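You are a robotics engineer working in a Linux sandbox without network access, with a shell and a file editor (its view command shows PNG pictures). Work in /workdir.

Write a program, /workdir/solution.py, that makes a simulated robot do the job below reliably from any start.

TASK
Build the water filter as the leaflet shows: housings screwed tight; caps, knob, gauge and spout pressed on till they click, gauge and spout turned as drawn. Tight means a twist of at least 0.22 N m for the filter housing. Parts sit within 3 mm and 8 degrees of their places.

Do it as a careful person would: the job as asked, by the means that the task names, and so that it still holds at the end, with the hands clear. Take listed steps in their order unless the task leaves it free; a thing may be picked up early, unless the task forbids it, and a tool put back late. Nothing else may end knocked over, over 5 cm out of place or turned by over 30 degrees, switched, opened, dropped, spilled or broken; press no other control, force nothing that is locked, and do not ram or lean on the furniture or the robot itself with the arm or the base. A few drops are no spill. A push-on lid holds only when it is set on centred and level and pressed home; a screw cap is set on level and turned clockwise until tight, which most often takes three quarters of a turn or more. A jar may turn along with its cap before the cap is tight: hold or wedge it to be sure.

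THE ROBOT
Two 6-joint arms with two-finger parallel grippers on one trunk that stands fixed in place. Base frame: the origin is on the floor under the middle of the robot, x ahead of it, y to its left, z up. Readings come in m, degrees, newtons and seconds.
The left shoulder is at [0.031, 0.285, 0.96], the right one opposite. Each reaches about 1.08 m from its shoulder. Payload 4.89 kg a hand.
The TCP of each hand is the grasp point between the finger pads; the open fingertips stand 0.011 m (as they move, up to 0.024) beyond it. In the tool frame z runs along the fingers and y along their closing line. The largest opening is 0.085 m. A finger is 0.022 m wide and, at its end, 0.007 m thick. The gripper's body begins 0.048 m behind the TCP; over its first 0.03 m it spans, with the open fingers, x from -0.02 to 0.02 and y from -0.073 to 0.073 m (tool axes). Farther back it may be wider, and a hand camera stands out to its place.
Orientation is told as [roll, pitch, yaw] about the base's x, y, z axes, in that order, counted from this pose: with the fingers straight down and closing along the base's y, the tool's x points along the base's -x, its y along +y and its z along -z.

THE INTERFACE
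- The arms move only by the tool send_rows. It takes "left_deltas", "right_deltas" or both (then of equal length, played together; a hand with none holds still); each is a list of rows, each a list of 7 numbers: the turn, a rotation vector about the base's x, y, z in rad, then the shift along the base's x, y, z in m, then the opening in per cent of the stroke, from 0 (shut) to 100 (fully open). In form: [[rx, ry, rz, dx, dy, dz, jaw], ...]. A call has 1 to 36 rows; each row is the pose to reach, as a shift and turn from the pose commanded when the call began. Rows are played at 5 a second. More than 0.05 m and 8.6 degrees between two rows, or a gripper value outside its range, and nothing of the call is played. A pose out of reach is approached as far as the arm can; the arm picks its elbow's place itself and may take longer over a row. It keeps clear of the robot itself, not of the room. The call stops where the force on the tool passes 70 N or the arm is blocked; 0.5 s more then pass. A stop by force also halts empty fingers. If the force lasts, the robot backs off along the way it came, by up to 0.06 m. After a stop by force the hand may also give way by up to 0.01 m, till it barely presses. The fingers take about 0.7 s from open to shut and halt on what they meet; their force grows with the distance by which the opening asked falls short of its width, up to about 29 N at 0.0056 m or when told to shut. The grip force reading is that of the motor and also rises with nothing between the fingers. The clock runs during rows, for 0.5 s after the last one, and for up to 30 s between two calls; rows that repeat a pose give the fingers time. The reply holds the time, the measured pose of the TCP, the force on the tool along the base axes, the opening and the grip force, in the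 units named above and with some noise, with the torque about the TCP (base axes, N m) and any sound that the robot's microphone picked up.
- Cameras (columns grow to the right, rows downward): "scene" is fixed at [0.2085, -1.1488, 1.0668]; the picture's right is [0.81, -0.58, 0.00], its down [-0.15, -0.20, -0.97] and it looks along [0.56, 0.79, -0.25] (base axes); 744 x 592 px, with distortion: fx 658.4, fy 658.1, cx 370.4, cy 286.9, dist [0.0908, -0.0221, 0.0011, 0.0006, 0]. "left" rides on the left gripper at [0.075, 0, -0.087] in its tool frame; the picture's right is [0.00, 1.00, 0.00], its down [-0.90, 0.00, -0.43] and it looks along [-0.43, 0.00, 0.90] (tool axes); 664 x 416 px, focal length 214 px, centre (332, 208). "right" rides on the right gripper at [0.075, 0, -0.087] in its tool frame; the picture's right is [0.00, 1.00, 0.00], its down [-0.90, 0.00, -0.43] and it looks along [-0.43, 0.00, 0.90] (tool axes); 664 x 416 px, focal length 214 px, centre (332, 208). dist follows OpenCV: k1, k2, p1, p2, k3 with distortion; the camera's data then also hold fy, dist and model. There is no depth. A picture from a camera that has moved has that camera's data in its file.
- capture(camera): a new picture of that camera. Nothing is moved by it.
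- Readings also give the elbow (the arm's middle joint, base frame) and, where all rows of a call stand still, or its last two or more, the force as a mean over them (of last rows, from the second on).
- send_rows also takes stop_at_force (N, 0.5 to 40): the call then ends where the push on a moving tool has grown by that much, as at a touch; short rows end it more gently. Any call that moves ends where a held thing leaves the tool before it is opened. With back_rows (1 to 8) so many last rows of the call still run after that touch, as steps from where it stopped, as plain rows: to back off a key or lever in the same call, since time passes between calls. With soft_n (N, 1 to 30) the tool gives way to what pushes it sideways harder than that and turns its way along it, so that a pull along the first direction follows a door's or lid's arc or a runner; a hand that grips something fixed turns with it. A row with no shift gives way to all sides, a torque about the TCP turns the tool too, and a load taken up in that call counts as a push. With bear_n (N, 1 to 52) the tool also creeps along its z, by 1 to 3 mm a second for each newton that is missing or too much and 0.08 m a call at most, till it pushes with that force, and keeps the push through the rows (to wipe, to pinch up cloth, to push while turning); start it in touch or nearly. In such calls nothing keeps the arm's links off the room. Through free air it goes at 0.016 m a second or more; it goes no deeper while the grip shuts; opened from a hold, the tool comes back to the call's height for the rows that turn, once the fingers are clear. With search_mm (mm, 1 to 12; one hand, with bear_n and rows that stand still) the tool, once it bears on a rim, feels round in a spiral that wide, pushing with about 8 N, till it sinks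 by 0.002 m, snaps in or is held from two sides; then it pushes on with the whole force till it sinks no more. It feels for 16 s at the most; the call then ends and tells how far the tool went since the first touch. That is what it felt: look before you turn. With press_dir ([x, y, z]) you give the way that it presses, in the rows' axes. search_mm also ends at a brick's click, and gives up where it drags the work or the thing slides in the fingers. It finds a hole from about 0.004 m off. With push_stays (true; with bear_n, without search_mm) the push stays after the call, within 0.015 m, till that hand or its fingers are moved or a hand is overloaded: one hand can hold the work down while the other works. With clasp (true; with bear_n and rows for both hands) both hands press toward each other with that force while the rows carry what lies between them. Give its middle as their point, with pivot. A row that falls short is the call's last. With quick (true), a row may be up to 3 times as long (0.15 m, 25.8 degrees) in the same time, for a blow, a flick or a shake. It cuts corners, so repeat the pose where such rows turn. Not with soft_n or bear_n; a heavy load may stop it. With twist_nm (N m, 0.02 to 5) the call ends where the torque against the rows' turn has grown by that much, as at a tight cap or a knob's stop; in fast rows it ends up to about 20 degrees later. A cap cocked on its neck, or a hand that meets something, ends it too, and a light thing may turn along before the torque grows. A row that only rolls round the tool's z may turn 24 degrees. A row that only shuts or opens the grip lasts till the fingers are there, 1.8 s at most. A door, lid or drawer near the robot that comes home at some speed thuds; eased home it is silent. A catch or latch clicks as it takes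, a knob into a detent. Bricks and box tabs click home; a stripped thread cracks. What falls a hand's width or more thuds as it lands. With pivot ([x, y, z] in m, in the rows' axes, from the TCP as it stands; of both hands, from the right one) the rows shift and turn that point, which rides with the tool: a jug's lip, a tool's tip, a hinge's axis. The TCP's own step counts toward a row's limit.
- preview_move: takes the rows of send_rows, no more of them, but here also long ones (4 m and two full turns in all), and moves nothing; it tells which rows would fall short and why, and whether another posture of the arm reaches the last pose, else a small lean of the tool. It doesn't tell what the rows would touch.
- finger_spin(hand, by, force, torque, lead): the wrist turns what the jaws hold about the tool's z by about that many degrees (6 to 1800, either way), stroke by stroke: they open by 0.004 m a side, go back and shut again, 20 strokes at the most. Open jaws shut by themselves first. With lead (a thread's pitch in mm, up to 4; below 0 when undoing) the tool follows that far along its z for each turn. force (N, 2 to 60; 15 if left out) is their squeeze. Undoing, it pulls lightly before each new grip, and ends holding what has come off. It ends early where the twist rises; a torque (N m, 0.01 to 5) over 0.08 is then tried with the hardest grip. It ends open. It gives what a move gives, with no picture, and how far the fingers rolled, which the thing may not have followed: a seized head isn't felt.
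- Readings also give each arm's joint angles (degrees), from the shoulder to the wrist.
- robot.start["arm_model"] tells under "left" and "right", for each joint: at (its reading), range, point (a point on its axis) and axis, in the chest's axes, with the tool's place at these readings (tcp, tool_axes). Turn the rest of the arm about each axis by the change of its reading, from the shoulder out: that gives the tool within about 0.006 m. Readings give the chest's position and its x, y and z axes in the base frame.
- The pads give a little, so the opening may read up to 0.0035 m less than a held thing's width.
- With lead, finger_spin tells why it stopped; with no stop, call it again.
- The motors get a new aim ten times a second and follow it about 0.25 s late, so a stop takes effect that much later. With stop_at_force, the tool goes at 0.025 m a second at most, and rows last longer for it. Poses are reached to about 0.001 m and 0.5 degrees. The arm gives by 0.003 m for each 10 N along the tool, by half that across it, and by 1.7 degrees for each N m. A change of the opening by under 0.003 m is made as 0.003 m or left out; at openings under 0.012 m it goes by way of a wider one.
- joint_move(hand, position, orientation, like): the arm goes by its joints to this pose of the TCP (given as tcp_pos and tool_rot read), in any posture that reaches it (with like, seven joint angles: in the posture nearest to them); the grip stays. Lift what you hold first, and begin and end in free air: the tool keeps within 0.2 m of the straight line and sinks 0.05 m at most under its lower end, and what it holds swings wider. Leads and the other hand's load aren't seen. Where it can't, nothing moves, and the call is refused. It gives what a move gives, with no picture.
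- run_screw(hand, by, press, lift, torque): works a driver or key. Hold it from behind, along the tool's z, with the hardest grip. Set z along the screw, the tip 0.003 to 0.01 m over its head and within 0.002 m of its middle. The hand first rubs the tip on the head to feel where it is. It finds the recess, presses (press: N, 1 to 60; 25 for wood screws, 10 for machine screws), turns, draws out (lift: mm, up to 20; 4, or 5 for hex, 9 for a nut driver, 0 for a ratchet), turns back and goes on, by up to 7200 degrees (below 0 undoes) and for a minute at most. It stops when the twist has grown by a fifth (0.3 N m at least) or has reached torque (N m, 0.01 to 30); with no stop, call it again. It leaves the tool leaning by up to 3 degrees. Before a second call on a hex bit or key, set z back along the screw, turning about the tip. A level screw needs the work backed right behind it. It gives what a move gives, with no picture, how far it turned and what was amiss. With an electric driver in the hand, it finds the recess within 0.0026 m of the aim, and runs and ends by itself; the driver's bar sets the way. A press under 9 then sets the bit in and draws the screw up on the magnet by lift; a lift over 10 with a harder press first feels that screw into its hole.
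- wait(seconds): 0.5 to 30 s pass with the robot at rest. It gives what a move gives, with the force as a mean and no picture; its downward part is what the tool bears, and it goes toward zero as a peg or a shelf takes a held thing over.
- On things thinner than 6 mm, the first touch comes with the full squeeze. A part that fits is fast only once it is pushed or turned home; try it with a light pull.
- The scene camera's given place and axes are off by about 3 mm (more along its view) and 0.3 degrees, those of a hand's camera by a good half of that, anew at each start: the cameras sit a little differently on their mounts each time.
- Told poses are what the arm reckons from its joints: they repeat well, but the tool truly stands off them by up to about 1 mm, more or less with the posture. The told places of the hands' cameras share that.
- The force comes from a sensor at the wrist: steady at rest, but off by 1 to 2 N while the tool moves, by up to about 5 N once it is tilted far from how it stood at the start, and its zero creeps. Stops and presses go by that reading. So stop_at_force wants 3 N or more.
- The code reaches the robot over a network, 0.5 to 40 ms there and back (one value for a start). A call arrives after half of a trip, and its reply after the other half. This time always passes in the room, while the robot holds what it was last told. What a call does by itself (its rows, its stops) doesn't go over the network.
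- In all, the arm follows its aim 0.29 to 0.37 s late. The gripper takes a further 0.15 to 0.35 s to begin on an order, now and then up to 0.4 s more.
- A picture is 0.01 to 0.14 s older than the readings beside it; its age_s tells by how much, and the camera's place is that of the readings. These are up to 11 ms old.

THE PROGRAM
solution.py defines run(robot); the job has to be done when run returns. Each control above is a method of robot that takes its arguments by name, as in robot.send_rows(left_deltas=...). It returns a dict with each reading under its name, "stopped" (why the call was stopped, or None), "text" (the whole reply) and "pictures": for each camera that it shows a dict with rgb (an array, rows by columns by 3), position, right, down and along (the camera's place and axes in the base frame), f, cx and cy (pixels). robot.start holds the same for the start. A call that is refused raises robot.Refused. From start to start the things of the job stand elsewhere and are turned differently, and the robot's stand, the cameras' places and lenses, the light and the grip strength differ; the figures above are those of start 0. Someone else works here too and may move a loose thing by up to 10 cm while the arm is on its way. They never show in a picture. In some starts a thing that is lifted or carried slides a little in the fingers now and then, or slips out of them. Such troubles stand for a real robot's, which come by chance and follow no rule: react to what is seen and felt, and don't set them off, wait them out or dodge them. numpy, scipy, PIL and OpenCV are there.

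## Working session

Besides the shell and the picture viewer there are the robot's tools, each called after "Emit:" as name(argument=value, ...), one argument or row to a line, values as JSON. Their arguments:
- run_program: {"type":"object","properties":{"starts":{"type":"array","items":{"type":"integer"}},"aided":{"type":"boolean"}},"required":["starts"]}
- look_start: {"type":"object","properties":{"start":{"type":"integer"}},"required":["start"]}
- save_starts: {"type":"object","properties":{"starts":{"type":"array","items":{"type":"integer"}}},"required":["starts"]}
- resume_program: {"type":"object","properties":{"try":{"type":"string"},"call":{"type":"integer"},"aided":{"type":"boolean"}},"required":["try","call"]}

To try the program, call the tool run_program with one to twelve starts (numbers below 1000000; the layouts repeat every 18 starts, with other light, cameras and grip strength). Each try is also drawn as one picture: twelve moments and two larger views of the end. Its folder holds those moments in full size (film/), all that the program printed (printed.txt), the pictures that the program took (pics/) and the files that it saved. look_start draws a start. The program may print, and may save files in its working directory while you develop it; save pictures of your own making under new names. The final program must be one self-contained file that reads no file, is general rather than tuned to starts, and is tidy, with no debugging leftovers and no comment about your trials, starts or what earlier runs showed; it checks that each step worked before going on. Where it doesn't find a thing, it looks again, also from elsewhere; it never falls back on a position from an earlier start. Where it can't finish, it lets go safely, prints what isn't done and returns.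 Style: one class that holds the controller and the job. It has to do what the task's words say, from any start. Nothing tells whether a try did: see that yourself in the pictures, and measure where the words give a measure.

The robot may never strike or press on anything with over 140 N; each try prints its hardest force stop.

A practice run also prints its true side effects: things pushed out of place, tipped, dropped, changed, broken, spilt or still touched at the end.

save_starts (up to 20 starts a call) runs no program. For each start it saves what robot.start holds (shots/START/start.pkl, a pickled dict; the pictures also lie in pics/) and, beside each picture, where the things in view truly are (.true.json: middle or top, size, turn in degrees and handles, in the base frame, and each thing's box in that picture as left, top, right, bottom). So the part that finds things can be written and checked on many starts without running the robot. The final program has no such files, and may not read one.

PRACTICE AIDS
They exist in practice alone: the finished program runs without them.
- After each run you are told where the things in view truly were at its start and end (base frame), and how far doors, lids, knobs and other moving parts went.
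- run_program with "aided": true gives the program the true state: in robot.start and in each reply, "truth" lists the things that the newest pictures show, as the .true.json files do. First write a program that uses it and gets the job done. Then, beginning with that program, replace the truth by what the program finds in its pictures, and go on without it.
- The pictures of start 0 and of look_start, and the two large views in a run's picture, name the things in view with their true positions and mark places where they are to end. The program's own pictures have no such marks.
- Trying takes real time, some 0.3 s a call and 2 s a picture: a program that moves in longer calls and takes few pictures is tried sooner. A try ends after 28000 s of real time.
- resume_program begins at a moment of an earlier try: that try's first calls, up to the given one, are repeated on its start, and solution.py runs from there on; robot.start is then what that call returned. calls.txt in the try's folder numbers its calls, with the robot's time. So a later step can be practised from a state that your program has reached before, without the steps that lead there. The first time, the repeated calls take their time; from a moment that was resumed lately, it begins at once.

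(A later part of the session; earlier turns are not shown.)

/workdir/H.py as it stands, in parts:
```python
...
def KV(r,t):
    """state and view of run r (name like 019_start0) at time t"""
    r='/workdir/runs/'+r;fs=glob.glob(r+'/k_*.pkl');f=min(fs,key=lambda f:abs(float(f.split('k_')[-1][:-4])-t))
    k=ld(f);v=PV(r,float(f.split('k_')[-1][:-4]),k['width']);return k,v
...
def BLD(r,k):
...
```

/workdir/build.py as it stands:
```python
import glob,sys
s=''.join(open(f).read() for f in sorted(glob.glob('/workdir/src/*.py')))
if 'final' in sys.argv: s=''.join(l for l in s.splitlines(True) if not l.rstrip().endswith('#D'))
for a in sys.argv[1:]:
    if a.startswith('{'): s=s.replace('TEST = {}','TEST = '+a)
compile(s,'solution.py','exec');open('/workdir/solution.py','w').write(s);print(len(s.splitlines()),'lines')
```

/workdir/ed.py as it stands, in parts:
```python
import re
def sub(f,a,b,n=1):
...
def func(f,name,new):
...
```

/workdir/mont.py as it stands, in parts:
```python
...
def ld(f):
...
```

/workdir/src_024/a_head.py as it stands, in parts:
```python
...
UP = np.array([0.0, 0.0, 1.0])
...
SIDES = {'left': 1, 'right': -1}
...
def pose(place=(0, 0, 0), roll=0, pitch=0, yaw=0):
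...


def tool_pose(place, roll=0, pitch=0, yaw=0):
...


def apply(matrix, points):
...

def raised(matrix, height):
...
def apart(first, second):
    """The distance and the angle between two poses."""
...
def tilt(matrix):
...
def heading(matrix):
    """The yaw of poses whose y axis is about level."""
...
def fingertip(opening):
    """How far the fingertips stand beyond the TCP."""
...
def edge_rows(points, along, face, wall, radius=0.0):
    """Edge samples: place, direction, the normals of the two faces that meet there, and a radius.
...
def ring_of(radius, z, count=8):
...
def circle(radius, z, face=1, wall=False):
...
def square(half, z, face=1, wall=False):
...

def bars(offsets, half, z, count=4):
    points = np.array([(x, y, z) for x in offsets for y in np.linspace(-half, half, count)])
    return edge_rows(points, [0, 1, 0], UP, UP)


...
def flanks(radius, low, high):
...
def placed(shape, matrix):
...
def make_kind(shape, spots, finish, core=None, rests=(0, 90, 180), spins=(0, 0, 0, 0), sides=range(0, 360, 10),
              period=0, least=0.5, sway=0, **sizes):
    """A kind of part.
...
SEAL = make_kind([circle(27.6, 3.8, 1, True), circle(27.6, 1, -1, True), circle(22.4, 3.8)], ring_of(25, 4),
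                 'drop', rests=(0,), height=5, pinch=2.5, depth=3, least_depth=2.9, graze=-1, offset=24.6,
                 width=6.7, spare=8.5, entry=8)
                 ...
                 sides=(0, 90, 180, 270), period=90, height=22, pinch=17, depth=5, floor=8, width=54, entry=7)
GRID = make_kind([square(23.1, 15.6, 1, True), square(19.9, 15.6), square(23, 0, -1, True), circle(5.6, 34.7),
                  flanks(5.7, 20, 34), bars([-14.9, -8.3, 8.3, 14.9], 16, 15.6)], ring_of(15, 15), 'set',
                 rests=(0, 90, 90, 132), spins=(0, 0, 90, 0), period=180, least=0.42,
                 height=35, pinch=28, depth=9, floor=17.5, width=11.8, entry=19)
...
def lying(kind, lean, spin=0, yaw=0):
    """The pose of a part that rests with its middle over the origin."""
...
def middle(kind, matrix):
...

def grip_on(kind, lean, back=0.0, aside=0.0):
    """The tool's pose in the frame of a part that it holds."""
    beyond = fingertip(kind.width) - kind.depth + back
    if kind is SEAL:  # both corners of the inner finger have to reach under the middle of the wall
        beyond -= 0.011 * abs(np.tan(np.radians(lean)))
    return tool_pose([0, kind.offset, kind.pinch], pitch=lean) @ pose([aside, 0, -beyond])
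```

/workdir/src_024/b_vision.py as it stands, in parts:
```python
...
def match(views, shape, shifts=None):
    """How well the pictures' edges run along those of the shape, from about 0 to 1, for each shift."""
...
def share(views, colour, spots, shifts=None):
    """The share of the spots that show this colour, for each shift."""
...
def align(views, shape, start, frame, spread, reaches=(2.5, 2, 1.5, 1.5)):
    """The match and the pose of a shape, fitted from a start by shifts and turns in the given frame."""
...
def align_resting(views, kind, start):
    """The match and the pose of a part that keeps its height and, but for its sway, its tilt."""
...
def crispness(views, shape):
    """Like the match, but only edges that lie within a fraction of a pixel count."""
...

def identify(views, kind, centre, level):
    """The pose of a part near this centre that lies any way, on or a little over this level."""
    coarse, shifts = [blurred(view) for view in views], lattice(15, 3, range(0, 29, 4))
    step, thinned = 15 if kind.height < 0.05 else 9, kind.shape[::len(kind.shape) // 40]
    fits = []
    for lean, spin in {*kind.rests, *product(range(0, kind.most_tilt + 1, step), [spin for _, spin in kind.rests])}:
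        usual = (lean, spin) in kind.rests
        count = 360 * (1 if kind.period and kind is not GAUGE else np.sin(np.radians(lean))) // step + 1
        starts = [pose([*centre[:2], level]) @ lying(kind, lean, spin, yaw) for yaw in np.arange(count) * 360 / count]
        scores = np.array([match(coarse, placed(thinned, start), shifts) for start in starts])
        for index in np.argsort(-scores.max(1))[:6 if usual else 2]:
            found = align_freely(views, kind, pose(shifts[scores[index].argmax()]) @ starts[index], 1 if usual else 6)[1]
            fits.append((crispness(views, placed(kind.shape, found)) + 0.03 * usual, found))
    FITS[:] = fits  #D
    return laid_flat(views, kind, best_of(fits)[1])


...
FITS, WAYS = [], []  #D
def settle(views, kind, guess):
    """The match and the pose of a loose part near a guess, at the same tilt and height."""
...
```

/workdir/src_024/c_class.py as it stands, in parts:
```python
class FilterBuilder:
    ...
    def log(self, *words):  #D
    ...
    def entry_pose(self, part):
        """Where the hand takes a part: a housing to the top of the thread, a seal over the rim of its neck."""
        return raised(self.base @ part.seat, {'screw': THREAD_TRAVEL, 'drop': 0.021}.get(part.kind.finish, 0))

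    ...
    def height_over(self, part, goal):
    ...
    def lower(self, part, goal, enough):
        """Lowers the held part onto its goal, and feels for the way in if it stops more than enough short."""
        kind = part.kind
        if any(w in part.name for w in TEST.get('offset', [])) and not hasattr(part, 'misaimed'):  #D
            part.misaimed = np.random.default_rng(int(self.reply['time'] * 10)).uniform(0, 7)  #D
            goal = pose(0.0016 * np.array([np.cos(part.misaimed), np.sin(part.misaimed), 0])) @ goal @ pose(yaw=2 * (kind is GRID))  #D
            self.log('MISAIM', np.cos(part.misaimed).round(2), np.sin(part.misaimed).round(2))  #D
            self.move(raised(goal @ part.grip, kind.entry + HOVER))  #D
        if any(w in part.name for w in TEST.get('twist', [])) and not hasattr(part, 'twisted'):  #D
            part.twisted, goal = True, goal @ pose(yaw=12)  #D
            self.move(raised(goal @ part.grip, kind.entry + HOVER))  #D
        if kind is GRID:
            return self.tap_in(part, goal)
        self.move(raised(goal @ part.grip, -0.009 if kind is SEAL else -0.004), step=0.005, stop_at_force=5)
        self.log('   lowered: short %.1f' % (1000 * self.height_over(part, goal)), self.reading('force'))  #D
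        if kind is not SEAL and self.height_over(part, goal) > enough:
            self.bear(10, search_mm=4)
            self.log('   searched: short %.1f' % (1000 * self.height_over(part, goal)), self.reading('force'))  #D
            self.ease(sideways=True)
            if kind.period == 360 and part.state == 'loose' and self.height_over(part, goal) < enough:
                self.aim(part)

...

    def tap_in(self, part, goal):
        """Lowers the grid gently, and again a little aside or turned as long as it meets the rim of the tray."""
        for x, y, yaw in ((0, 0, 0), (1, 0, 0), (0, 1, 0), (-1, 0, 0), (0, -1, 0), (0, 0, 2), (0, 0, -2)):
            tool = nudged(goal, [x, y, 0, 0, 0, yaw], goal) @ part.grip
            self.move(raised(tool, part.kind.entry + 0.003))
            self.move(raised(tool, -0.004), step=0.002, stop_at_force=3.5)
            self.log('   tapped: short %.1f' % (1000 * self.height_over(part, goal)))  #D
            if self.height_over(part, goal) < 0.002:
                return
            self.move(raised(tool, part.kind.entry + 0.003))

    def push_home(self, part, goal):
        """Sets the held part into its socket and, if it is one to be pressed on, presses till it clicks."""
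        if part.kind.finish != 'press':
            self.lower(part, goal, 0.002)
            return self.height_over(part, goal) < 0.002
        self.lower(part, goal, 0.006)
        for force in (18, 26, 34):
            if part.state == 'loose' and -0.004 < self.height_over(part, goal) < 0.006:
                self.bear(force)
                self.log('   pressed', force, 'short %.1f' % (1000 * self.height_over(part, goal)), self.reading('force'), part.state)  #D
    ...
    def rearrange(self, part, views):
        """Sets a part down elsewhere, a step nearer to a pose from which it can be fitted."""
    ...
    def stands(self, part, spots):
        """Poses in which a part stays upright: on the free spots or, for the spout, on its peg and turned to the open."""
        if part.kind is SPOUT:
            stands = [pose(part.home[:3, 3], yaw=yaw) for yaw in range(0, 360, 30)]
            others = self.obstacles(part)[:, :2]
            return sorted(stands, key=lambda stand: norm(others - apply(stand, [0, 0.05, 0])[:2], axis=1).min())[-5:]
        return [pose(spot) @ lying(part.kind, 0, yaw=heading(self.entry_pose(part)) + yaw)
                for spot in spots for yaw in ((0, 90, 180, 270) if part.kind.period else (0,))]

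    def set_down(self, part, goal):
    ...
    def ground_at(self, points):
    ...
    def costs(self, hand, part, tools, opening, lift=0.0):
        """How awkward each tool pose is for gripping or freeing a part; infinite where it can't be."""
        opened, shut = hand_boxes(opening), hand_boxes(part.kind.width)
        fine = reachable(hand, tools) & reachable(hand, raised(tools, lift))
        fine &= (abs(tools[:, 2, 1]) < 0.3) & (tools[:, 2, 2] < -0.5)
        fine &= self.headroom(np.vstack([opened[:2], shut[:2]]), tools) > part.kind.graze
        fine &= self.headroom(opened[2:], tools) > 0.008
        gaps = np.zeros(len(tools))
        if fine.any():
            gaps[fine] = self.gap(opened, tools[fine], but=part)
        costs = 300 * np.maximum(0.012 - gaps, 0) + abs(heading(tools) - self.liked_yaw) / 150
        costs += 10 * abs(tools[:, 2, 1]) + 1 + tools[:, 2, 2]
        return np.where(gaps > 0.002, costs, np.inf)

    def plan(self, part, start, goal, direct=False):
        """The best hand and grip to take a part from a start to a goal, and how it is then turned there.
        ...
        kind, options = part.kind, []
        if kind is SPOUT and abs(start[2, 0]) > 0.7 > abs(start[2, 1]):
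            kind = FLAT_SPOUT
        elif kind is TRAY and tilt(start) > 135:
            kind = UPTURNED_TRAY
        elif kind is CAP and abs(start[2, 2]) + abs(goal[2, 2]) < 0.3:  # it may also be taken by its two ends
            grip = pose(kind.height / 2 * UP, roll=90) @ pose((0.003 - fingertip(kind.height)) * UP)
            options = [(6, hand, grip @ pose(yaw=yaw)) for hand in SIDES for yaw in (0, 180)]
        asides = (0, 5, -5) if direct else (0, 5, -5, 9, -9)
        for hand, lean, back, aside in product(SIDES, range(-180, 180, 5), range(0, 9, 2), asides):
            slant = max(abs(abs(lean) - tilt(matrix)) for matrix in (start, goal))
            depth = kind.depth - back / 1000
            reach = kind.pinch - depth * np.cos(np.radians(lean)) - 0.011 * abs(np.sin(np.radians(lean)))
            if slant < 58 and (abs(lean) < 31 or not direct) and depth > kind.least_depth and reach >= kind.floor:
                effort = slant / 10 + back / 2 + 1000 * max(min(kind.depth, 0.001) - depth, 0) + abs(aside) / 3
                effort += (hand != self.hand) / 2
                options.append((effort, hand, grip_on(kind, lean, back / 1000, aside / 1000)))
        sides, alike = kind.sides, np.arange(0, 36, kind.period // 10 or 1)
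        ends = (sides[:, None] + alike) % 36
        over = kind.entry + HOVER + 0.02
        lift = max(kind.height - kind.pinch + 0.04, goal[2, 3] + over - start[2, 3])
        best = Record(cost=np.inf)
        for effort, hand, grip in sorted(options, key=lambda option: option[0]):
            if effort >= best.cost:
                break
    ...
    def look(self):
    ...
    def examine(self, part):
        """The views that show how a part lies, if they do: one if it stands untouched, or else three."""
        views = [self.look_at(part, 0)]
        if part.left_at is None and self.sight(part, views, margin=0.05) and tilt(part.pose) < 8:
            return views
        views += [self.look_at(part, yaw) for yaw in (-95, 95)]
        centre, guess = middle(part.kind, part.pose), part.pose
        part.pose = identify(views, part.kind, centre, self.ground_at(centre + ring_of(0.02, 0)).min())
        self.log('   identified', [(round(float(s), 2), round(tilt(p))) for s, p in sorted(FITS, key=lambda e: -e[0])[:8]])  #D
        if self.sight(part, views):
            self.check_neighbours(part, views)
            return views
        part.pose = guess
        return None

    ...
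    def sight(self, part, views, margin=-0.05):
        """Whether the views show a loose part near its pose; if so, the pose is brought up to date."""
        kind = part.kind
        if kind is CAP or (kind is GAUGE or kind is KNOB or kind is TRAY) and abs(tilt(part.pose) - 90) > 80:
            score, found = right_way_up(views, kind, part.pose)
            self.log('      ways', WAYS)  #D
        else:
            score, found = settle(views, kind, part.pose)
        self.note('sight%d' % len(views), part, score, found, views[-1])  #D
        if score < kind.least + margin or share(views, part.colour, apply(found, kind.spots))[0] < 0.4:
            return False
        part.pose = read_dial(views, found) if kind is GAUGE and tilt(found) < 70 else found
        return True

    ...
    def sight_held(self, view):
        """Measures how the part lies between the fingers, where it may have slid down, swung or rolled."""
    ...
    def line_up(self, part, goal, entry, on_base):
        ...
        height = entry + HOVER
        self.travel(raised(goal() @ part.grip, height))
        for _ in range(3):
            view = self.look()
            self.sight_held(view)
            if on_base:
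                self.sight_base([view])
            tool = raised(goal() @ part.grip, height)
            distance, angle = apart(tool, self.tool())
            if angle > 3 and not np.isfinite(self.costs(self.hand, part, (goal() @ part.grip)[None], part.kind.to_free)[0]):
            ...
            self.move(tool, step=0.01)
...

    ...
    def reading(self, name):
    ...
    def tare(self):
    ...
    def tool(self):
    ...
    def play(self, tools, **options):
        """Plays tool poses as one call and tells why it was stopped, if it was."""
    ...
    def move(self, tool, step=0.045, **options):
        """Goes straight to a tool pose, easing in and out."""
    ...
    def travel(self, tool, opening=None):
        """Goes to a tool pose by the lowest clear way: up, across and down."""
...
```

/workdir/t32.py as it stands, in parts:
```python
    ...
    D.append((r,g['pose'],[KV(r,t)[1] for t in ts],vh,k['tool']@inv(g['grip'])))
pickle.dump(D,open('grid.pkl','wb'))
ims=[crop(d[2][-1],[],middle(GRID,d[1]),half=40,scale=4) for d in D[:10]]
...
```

View /workdir/m.png

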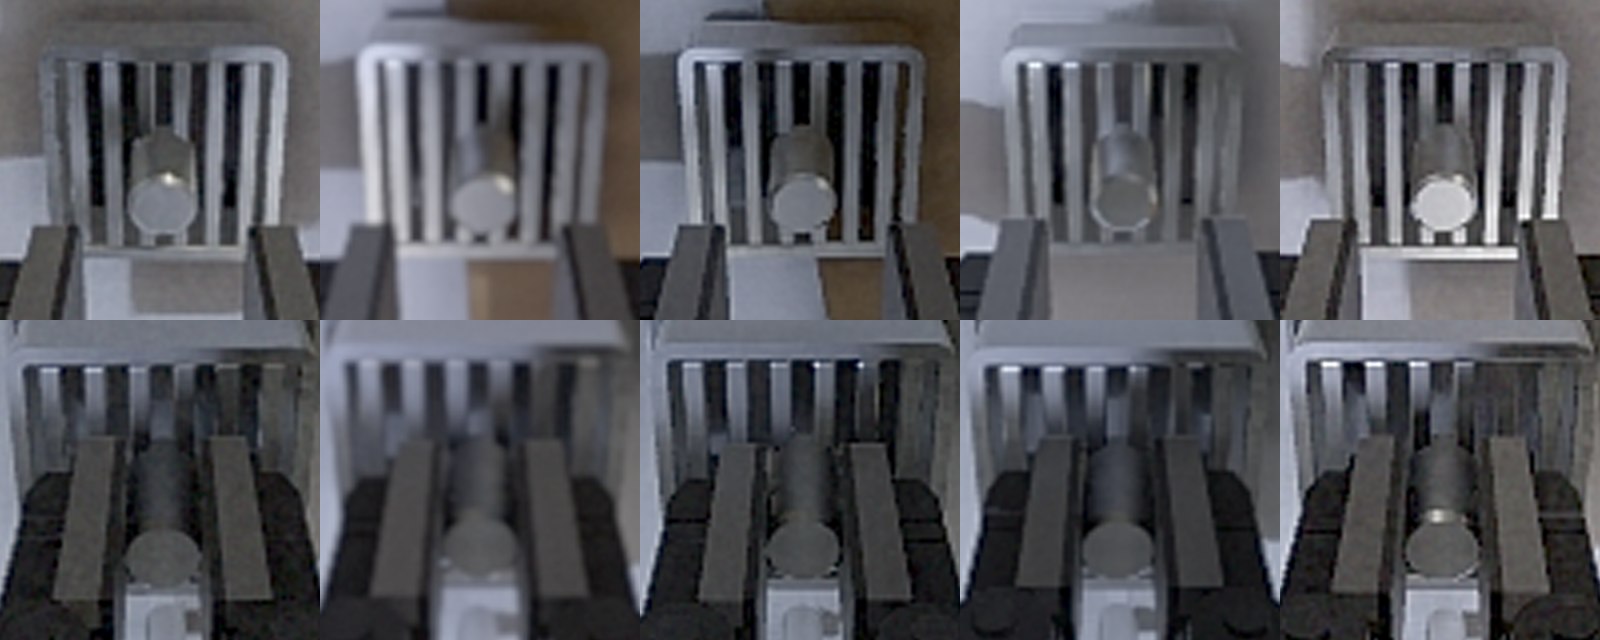

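```bash
cd /workdir && cat > t33.py <<'EOF'
from H import *
D=ld('grid.pkl')
def ends(y,z=15.6,xs=(-13.2,-6.6,0,6.6,13.2)): return edge_rows(np.array([(x,s*y,z) for x in xs for s in (1,-1)]),[1,0,0],UP,UP)
def near(d): # sign of grid y toward camera
    return np.sign(apply(inv(d[1]),d[2][-1].place)[1])
for nm,sg in (('near',1),('far',-1)):
    print(nm,'ends',' '.join('%.1f:%d'%(y,100*np.mean([crispness(d[2][-1:],placed(edge_rows(np.array([(x,sg*near(d)*y,15.6) for x in (-13.2,-6.6,0,6.6,13.2)]),[1,0,0],UP,UP),d[1])) for d in D])) for y in np.arange(17,26,.5)))
print('bottom',' '.join('%.1f:%d'%(y,100*np.mean([crispness(d[2][-1:],placed(edge_rows(np.array([(x,near(d)*y,0) for x in (-13.2,-6.6,0,6.6,13.2)]),[1,0,0],UP,UP),d[1])) for d in D])) for y in np.arange(20,26,.5)))
for z in (33,34,34.7,35.5): print('knob',z,' '.join('%.1f:%d'%(r,100*np.mean([crispness(d[2],placed(circle(r,z),d[1])) for d in D])) for r in np.arange(4.5,7,.3)))
new=[square(23.3,15.6,1,True),square(23,0,-1,True)[::2],circle(5.6,34.7),flanks(5.7,20,34),bars(np.outer([1,-1],[8.2,11.7,14.7,18,20.2]).ravel(),15,15.6,3),ends(20.2)]
N=np.vstack(new)
for S in (GRID.shape,N):
    print(np.array([match(d[2][:1],placed(S,d[1]))[0] for d in D]),np.array([match([d[3]],placed(S,d[4]))[0] for d in D]))
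    K=Record(**{**vars(GRID),'shape':S});o=[]
    for d in D:
        s,p=align_resting(d[2],K,d[1]);g=inv(p)@d[1]
        guess=d[4]@inv(g);v=d[3];tool=np.eye(4);C=np.eye(4);C[:3,:3]=v.axes.T;C[:3,3]=v.place;tool=v.tool
        pinch=tool@pose([0,0,fingertip(.0118)-.009])
        s,f=align([v],S,guess,pinch,[1.5,.4,1.5,.5,2,3]);o.append(np.r_[s,1000*(inv(tool)@(f-guess))[:3,3],apart(f,guess)[1],1000*(inv(d[1])@p)[:2,3]])
    o=np.array(o);print(o.mean(0),o.std(0));print(o[:,1])
EOF
python3 t33.py
```

```text
near ends 17.0:-10 17.5:-2 18.0:0 18.5:3 19.0:22 19.5:53 20.0:58 20.5:31 21.0:7 21.5:1 22.0:3 22.5:26 23.0:62 23.5:54 24.0:22 24.5:5 25.0:0 25.5:0
far ends 17.0:9 17.5:13 18.0:8 18.5:13 19.0:30 19.5:52 20.0:63 20.5:48 21.0:25 21.5:8 22.0:4 22.5:15 23.0:37 23.5:56 24.0:40 24.5:16 25.0:4 25.5:3
bottom 20.0:7 20.5:4 21.0:2 21.5:6 22.0:21 22.5:42 23.0:45 23.5:24 24.0:7 24.5:3 25.0:5 25.5:14
knob 33 4.5:13 4.8:14 5.1:15 5.4:19 5.7:24 6.0:27 6.3:26 6.6:22 6.9:16
knob 34 4.5:15 4.8:19 5.1:22 5.4:24 5.7:26 6.0:29 6.3:28 6.6:23 6.9:15
knob 34.7 4.5:16 4.8:21 5.1:25 5.4:28 5.7:26 6.0:25 6.3:22 6.6:20 6.9:18
knob 35.5 4.5:16 4.8:20 5.1:25 5.4:28 5.7:25 6.0:21 6.3:18 6.6:17 6.9:19
[0.49 0.41 0.59 0.48 0.54 0.5  0.59 0.48 0.48 0.51 0.48] [0.41 0.29 0.43 0.31 0.43 0.46 0.38 0.36 0.43 0.45 0.24]
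[ 0.43  0.6  -0.13 -0.54  1.23  0.02 -0.03] [0.05 0.59 0.19 0.45 0.51 0.07 0.09]
[ 0.21  1.48  1.1   0.7   0.5   0.12  0.74 -0.84  1.08  0.64  0.83]
[0.58 0.49 0.69 0.57 0.63 0.62 0.7  0.63 0.58 0.59 0.57] [0.42 0.26 0.47 0.28 0.51 0.5  0.4  0.35 0.46 0.5  0.27]
[ 0.5   0.19 -0.12 -0.23  1.16  0.03 -0.06] [0.05 0.63 0.25 0.3  0.49 0.11 0.11]
[-0.26  0.83  0.18  0.52  0.44 -0.13  0.08 -1.42  0.65  0.26  0.95]
```

```bash
cd /workdir && cat > p2.py <<'EOF'
from ed import *
sub('a','''GRID = make_kind([square(23.1, 15.6, 1, True), square(19.9, 15.6), square(23, 0, -1, True), circle(5.6, 34.7),
                  flanks(5.7, 20, 34), bars([-14.9, -8.3, 8.3, 14.9], 16, 15.6)], ring_of(15, 15), 'set',
''','''SLOTS = np.vstack([bars(np.outer([-1, 1], [8.2, 11.7, 14.7, 18, 20.2]).ravel(), 15, 15.6, 3),
                   placed(bars([-19.9, 19.9], 13.2, 15.6, 5), pose(yaw=90))])
GRID = make_kind([square(23.3, 15.6, 1, True), square(22.8, 0, -1, True), SLOTS, circle(5.6, 34.7),
                  flanks(5.7, 20, 34)], ring_of(15, 15), 'set',
''')
sub('a',"def bars(offsets, half, z, count=4):","def bars(offsets, half, z, count):")
sub('a',"height=5, pinch=2.5, depth=3, least_depth=2.9","height=5, pinch=2.5, depth=7, least_depth=2.9")
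sub('a','''def grip_on(kind, lean, back=0.0, aside=0.0):''','''def grip_on(kind, lean, back=0.0, aside=0.0, roll=0):''')
sub('a','''tool_pose([0, kind.offset, kind.pinch], pitch=lean)''','''tool_pose([0, kind.offset, kind.pinch], roll, lean)''')
sub('c',"'drop': 0.021}","'drop': 0.025}")
sub('c',"-0.009 if kind is SEAL","-0.014 if kind is SEAL")
sub('c','''        asides = (0, 5, -5) if direct else (0, 5, -5, 9, -9)
        for hand, lean, back, aside in product(SIDES, range(-180, 180, 5), range(0, 9, 2), asides):
''','''        variants = [(0, 12 * n) if kind is SEAL else (4.5 * n, 0) for n in (0, 1, -1, 2, -2)]
        if direct:
            variants = variants[:1 if kind is SEAL else 3]
        for hand, lean, back, (aside, roll) in product(SIDES, range(-180, 180, 5), range(0, 9, 2), variants):
''')
sub('c',"grip_on(kind, lean, back / 1000, aside / 1000)","grip_on(kind, lean, back / 1000, aside / 1000, roll)")
sub('c',"(abs(tools[:, 2, 1]) < 0.3)","(abs(tools[:, 2, 1]) < 0.45)")
sub('c','''        gaps = np.zeros(len(tools))
        if fine.any():
''','''        gaps = np.zeros(len(tools))
        opened[:2, 1, 2] += part.kind.graze - 0.002  # the fingertips may come as near to a thing as to the ground
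        if fine.any():
''')
sub('c','''        return [pose(spot) @ lying(part.kind, 0, yaw=heading(self.entry_pose(part)) + yaw)
                for spot in spots for yaw in ((0, 90, 180, 270) if part.kind.period else (0,))]
''','''        over = 0.006 * UP * (part.kind is SEAL)  # the fingertips stand out under a seal
        return [pose(spot + over) @ lying(part.kind, 0, yaw=heading(self.entry_pose(part)) + yaw)
                for spot in spots for yaw in ((0, 90, 180, 270) if part.kind.period else (0,))]
''')
func('c','tap_in','''
    def tap_in(self, part, goal):
        """Lowers the grid in small steps and, where it meets the rim of the tray, moves it away from the touch."""
        for yaw in (0, 0, 0, 0, 2, 2, -2, -2):
            tool = goal @ pose(yaw=yaw) @ part.grip
            self.move(raised(tool, part.kind.entry + 0.003))
            self.tare()
            for depth in range(5):
                self.play([raised(tool, part.kind.entry - depth / 1000)] * 3)
                push = (self.reading('force') - self.idle_force)[2]
                self.log('      step', depth, '%.1f' % push, (self.reading('wrist_torque') - self.idle_torque).round(3))  #D
                if push > 1.5:
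                    break
            else:
                return self.move(raised(tool, -0.004), step=0.002, stop_at_force=3.5)
            touch = np.cross(UP, self.reading('wrist_torque') - self.idle_torque) / push
            self.log('   tapped: short %.1f' % (1000 * self.height_over(part, goal)), (1000 * touch).round())  #D
            goal = pose(-0.001 * touch / max(norm(touch), 0.015)) @ goal
            self.move(raised(tool, part.kind.entry + 0.003))
''')
sub('c','''        self.travel(raised(goal() @ part.grip, height))
        for _ in range(3):
            view = self.look()
            self.sight_held(view)
''','''        self.travel(raised(goal() @ part.grip, height))
        slid = True
        for _ in range(3):
            view, before = self.look(), part.grip
            if slid:
                self.sight_held(view)
                slid = (np.array(apart(inv(before), inv(part.grip))) > [0.003, 4]).any()
''')
sub('b','''def identify(views, kind, centre, level):
    """The pose of a part near this centre that lies any way, on or a little over this level."""
''','''def identify(views, kind, guess, level):
    """The pose of a part near a guess that lies any way, on or a little over this level."""
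    centre = middle(kind, guess)
''')
sub('b',"+ 0.03 * usual, found))","+ 0.03 * usual + 0.03 * expected, found))")
sub('b',"        usual = (lean, spin) in kind.rests\n","        usual, expected = (lean, spin) in kind.rests, abs(lean - tilt(guess)) < 10\n")
sub('c','''        centre, guess = middle(part.kind, part.pose), part.pose
        part.pose = identify(views, part.kind, centre, self.ground_at(centre + ring_of(0.02, 0)).min())
''','''        guess = part.pose
        part.pose = identify(views, part.kind, guess, self.ground_at(middle(part.kind, guess) + ring_of(0.02, 0)).min())
''')
sub('c','''        if score < kind.least + margin or share(''','''        aslant = all(abs(tilt(found) - lean) > 8 for lean, _ in kind.rests)  # false matches are mostly so
        if score < (0.52 if aslant else kind.least + margin) or share(''')
EOF
python3 p2.py && python3 build.py && cat t24.py | head -40; cat > t34.py <<'EOF'
from H import *
for r,ts,n in (('024_start1009',[1290.7,1340.6,1383.8,1116.0],18),('024_start1018',[670.7,712.6],11)):
  for t in ts:
    T=sorted(float(f.split('k_')[-1][:-4]) for f in glob.glob('runs/'+r+'/k_*.pkl'));i=T.index(t)
    kv=[KV(r,x) for x in T[i-2:i+1]];k=kv[-1][0];B=BLD(r,k);p=B.parts[n];vs=[v for _,v in kv]
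    f=identify(vs,p.kind,p.pose,B.ground_at(middle(p.kind,p.pose)+ring_of(.02,0)).min())
    print(t,[(round(float(s),2),round(tilt(q))) for s,q in sorted(FITS,key=lambda e:-e[0])[:9]],'%.2f'%settle(vs,p.kind,f)[0],middle(p.kind,f)*1000)
k,v=KV('024_start1022',251.5);B=BLD('024_start1022',k);p=B.parts[1];print(tilt(p.pose),middle(p.kind,p.pose))
t0=time.time();print(B.plan(p,p.pose,B.entry_pose(p),True));B.pick=lambda *a:None;B.set_down=lambda *a:None;B.rearrange(p,[]);print(time.time()-t0)
EOF
python3 t34.py
```

```text
1753 lines
from H import *
os.chdir('tmpd')
def tryit(r,t,name,n=4):
    print('--',r,name)
    k,v=KV(r,t);B=BLD(r,k);p=[p for p in B.parts if p.name==name][0];B.inspect=lambda p:[]
    if p.kind is SEAL and tilt(p.pose)>90: p.pose=p.pose@pose(.005*UP,pitch=180)
    print(middle(p.kind,p.pose)*1000,round(tilt(p.pose)),round(heading(p.pose)),'can',B.can_grip(p))
    for n in range(n):
        t0=time.time();plan=B.plan(p,p.pose,B.entry_pose(p),True)
        if plan: B.tell(p,p.pose,B.entry_pose(p),plan);break
        B.pick=lambda *a:None
        def sd(part,goal): part.pose=goal
        B.set_down=sd
        try: B.rearrange(p,[])
        except RuntimeError as e: print(e);break
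C=[('023_start5',140,'seal 1'),('023_start5',498,'seal 2'),('023_start2',174,'seal 2'),('023_start6',144,'seal 1'),('023_start6',530,'seal 2'),('023_start10',180,'seal 1'),('023_start8',149,'sediment cartridge'),('023_start14',822,'housing 2')]
if __name__=='__main__':
  for c in C[int(sys.argv[1])::2]: tryit(*c)
1290.7 [(0.48, 1), (0.47, 1), (0.44, 1), (0.44, 1), (0.37, 133), (0.31, 1), (0.28, 133), (0.26, 0), (0.25, 0)] 0.51 [ 772.46 -664.47  727.5 ]
1340.6 [(0.17, 131), (0.17, 132), (0.16, 131), (0.16, 132), (0.15, 120), (0.15, 91), (0.15, 134), (0.14, 90), (0.14, 132)] 0.18 [ 769.06 -641.12  750.4 ]
1383.8 [(0.47, 1), (0.47, 1), (0.47, 1), (0.45, 1), (0.29, 1), (0.28, 0), (0.27, 0), (0.26, 131), (0.23, 13)] 0.53 [ 730.32 -659.47  727.5 ]
1116.0 [(0.5, 1), (0.5, 0), (0.49, 1), (0.45, 1), (0.45, 1), (0.35, 133), (0.35, 134), (0.27, 0), (0.23, 14)] 0.53 [ 770.63 -663.84  727.5 ]
670.7 [(0.25, 18), (0.24, 17), (0.19, 11), (0.19, 12), (0.18, 38), (0.17, 27), (0.17, 35), (0.17, 26), (0.16, 90)] 0.43 [712.18 268.   769.25]
712.6 [(0.29, 17), (0.27, 17), (0.25, 13), (0.23, 26), (0.2, 27), (0.19, 12), (0.18, 101), (0.17, 36), (0.17, 91)] 0.44 [696.45 274.34 770.31]
27.06759383251235 [ 0.77 -0.1   0.75]
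None
   rearrange 0 [ 0.64 -0.07  0.72] -90 1
   plan right cost 10.4 lean 13 yaw 155 -> -1 [-16.   24.1  22.6] gaps 0 56
9.714202404022217
```

```bash
cd /workdir && python3 build.py "{'only':['seal','tray','grid'],'offset':['grid'],'until':700}"
```

```text
1753 lines
```

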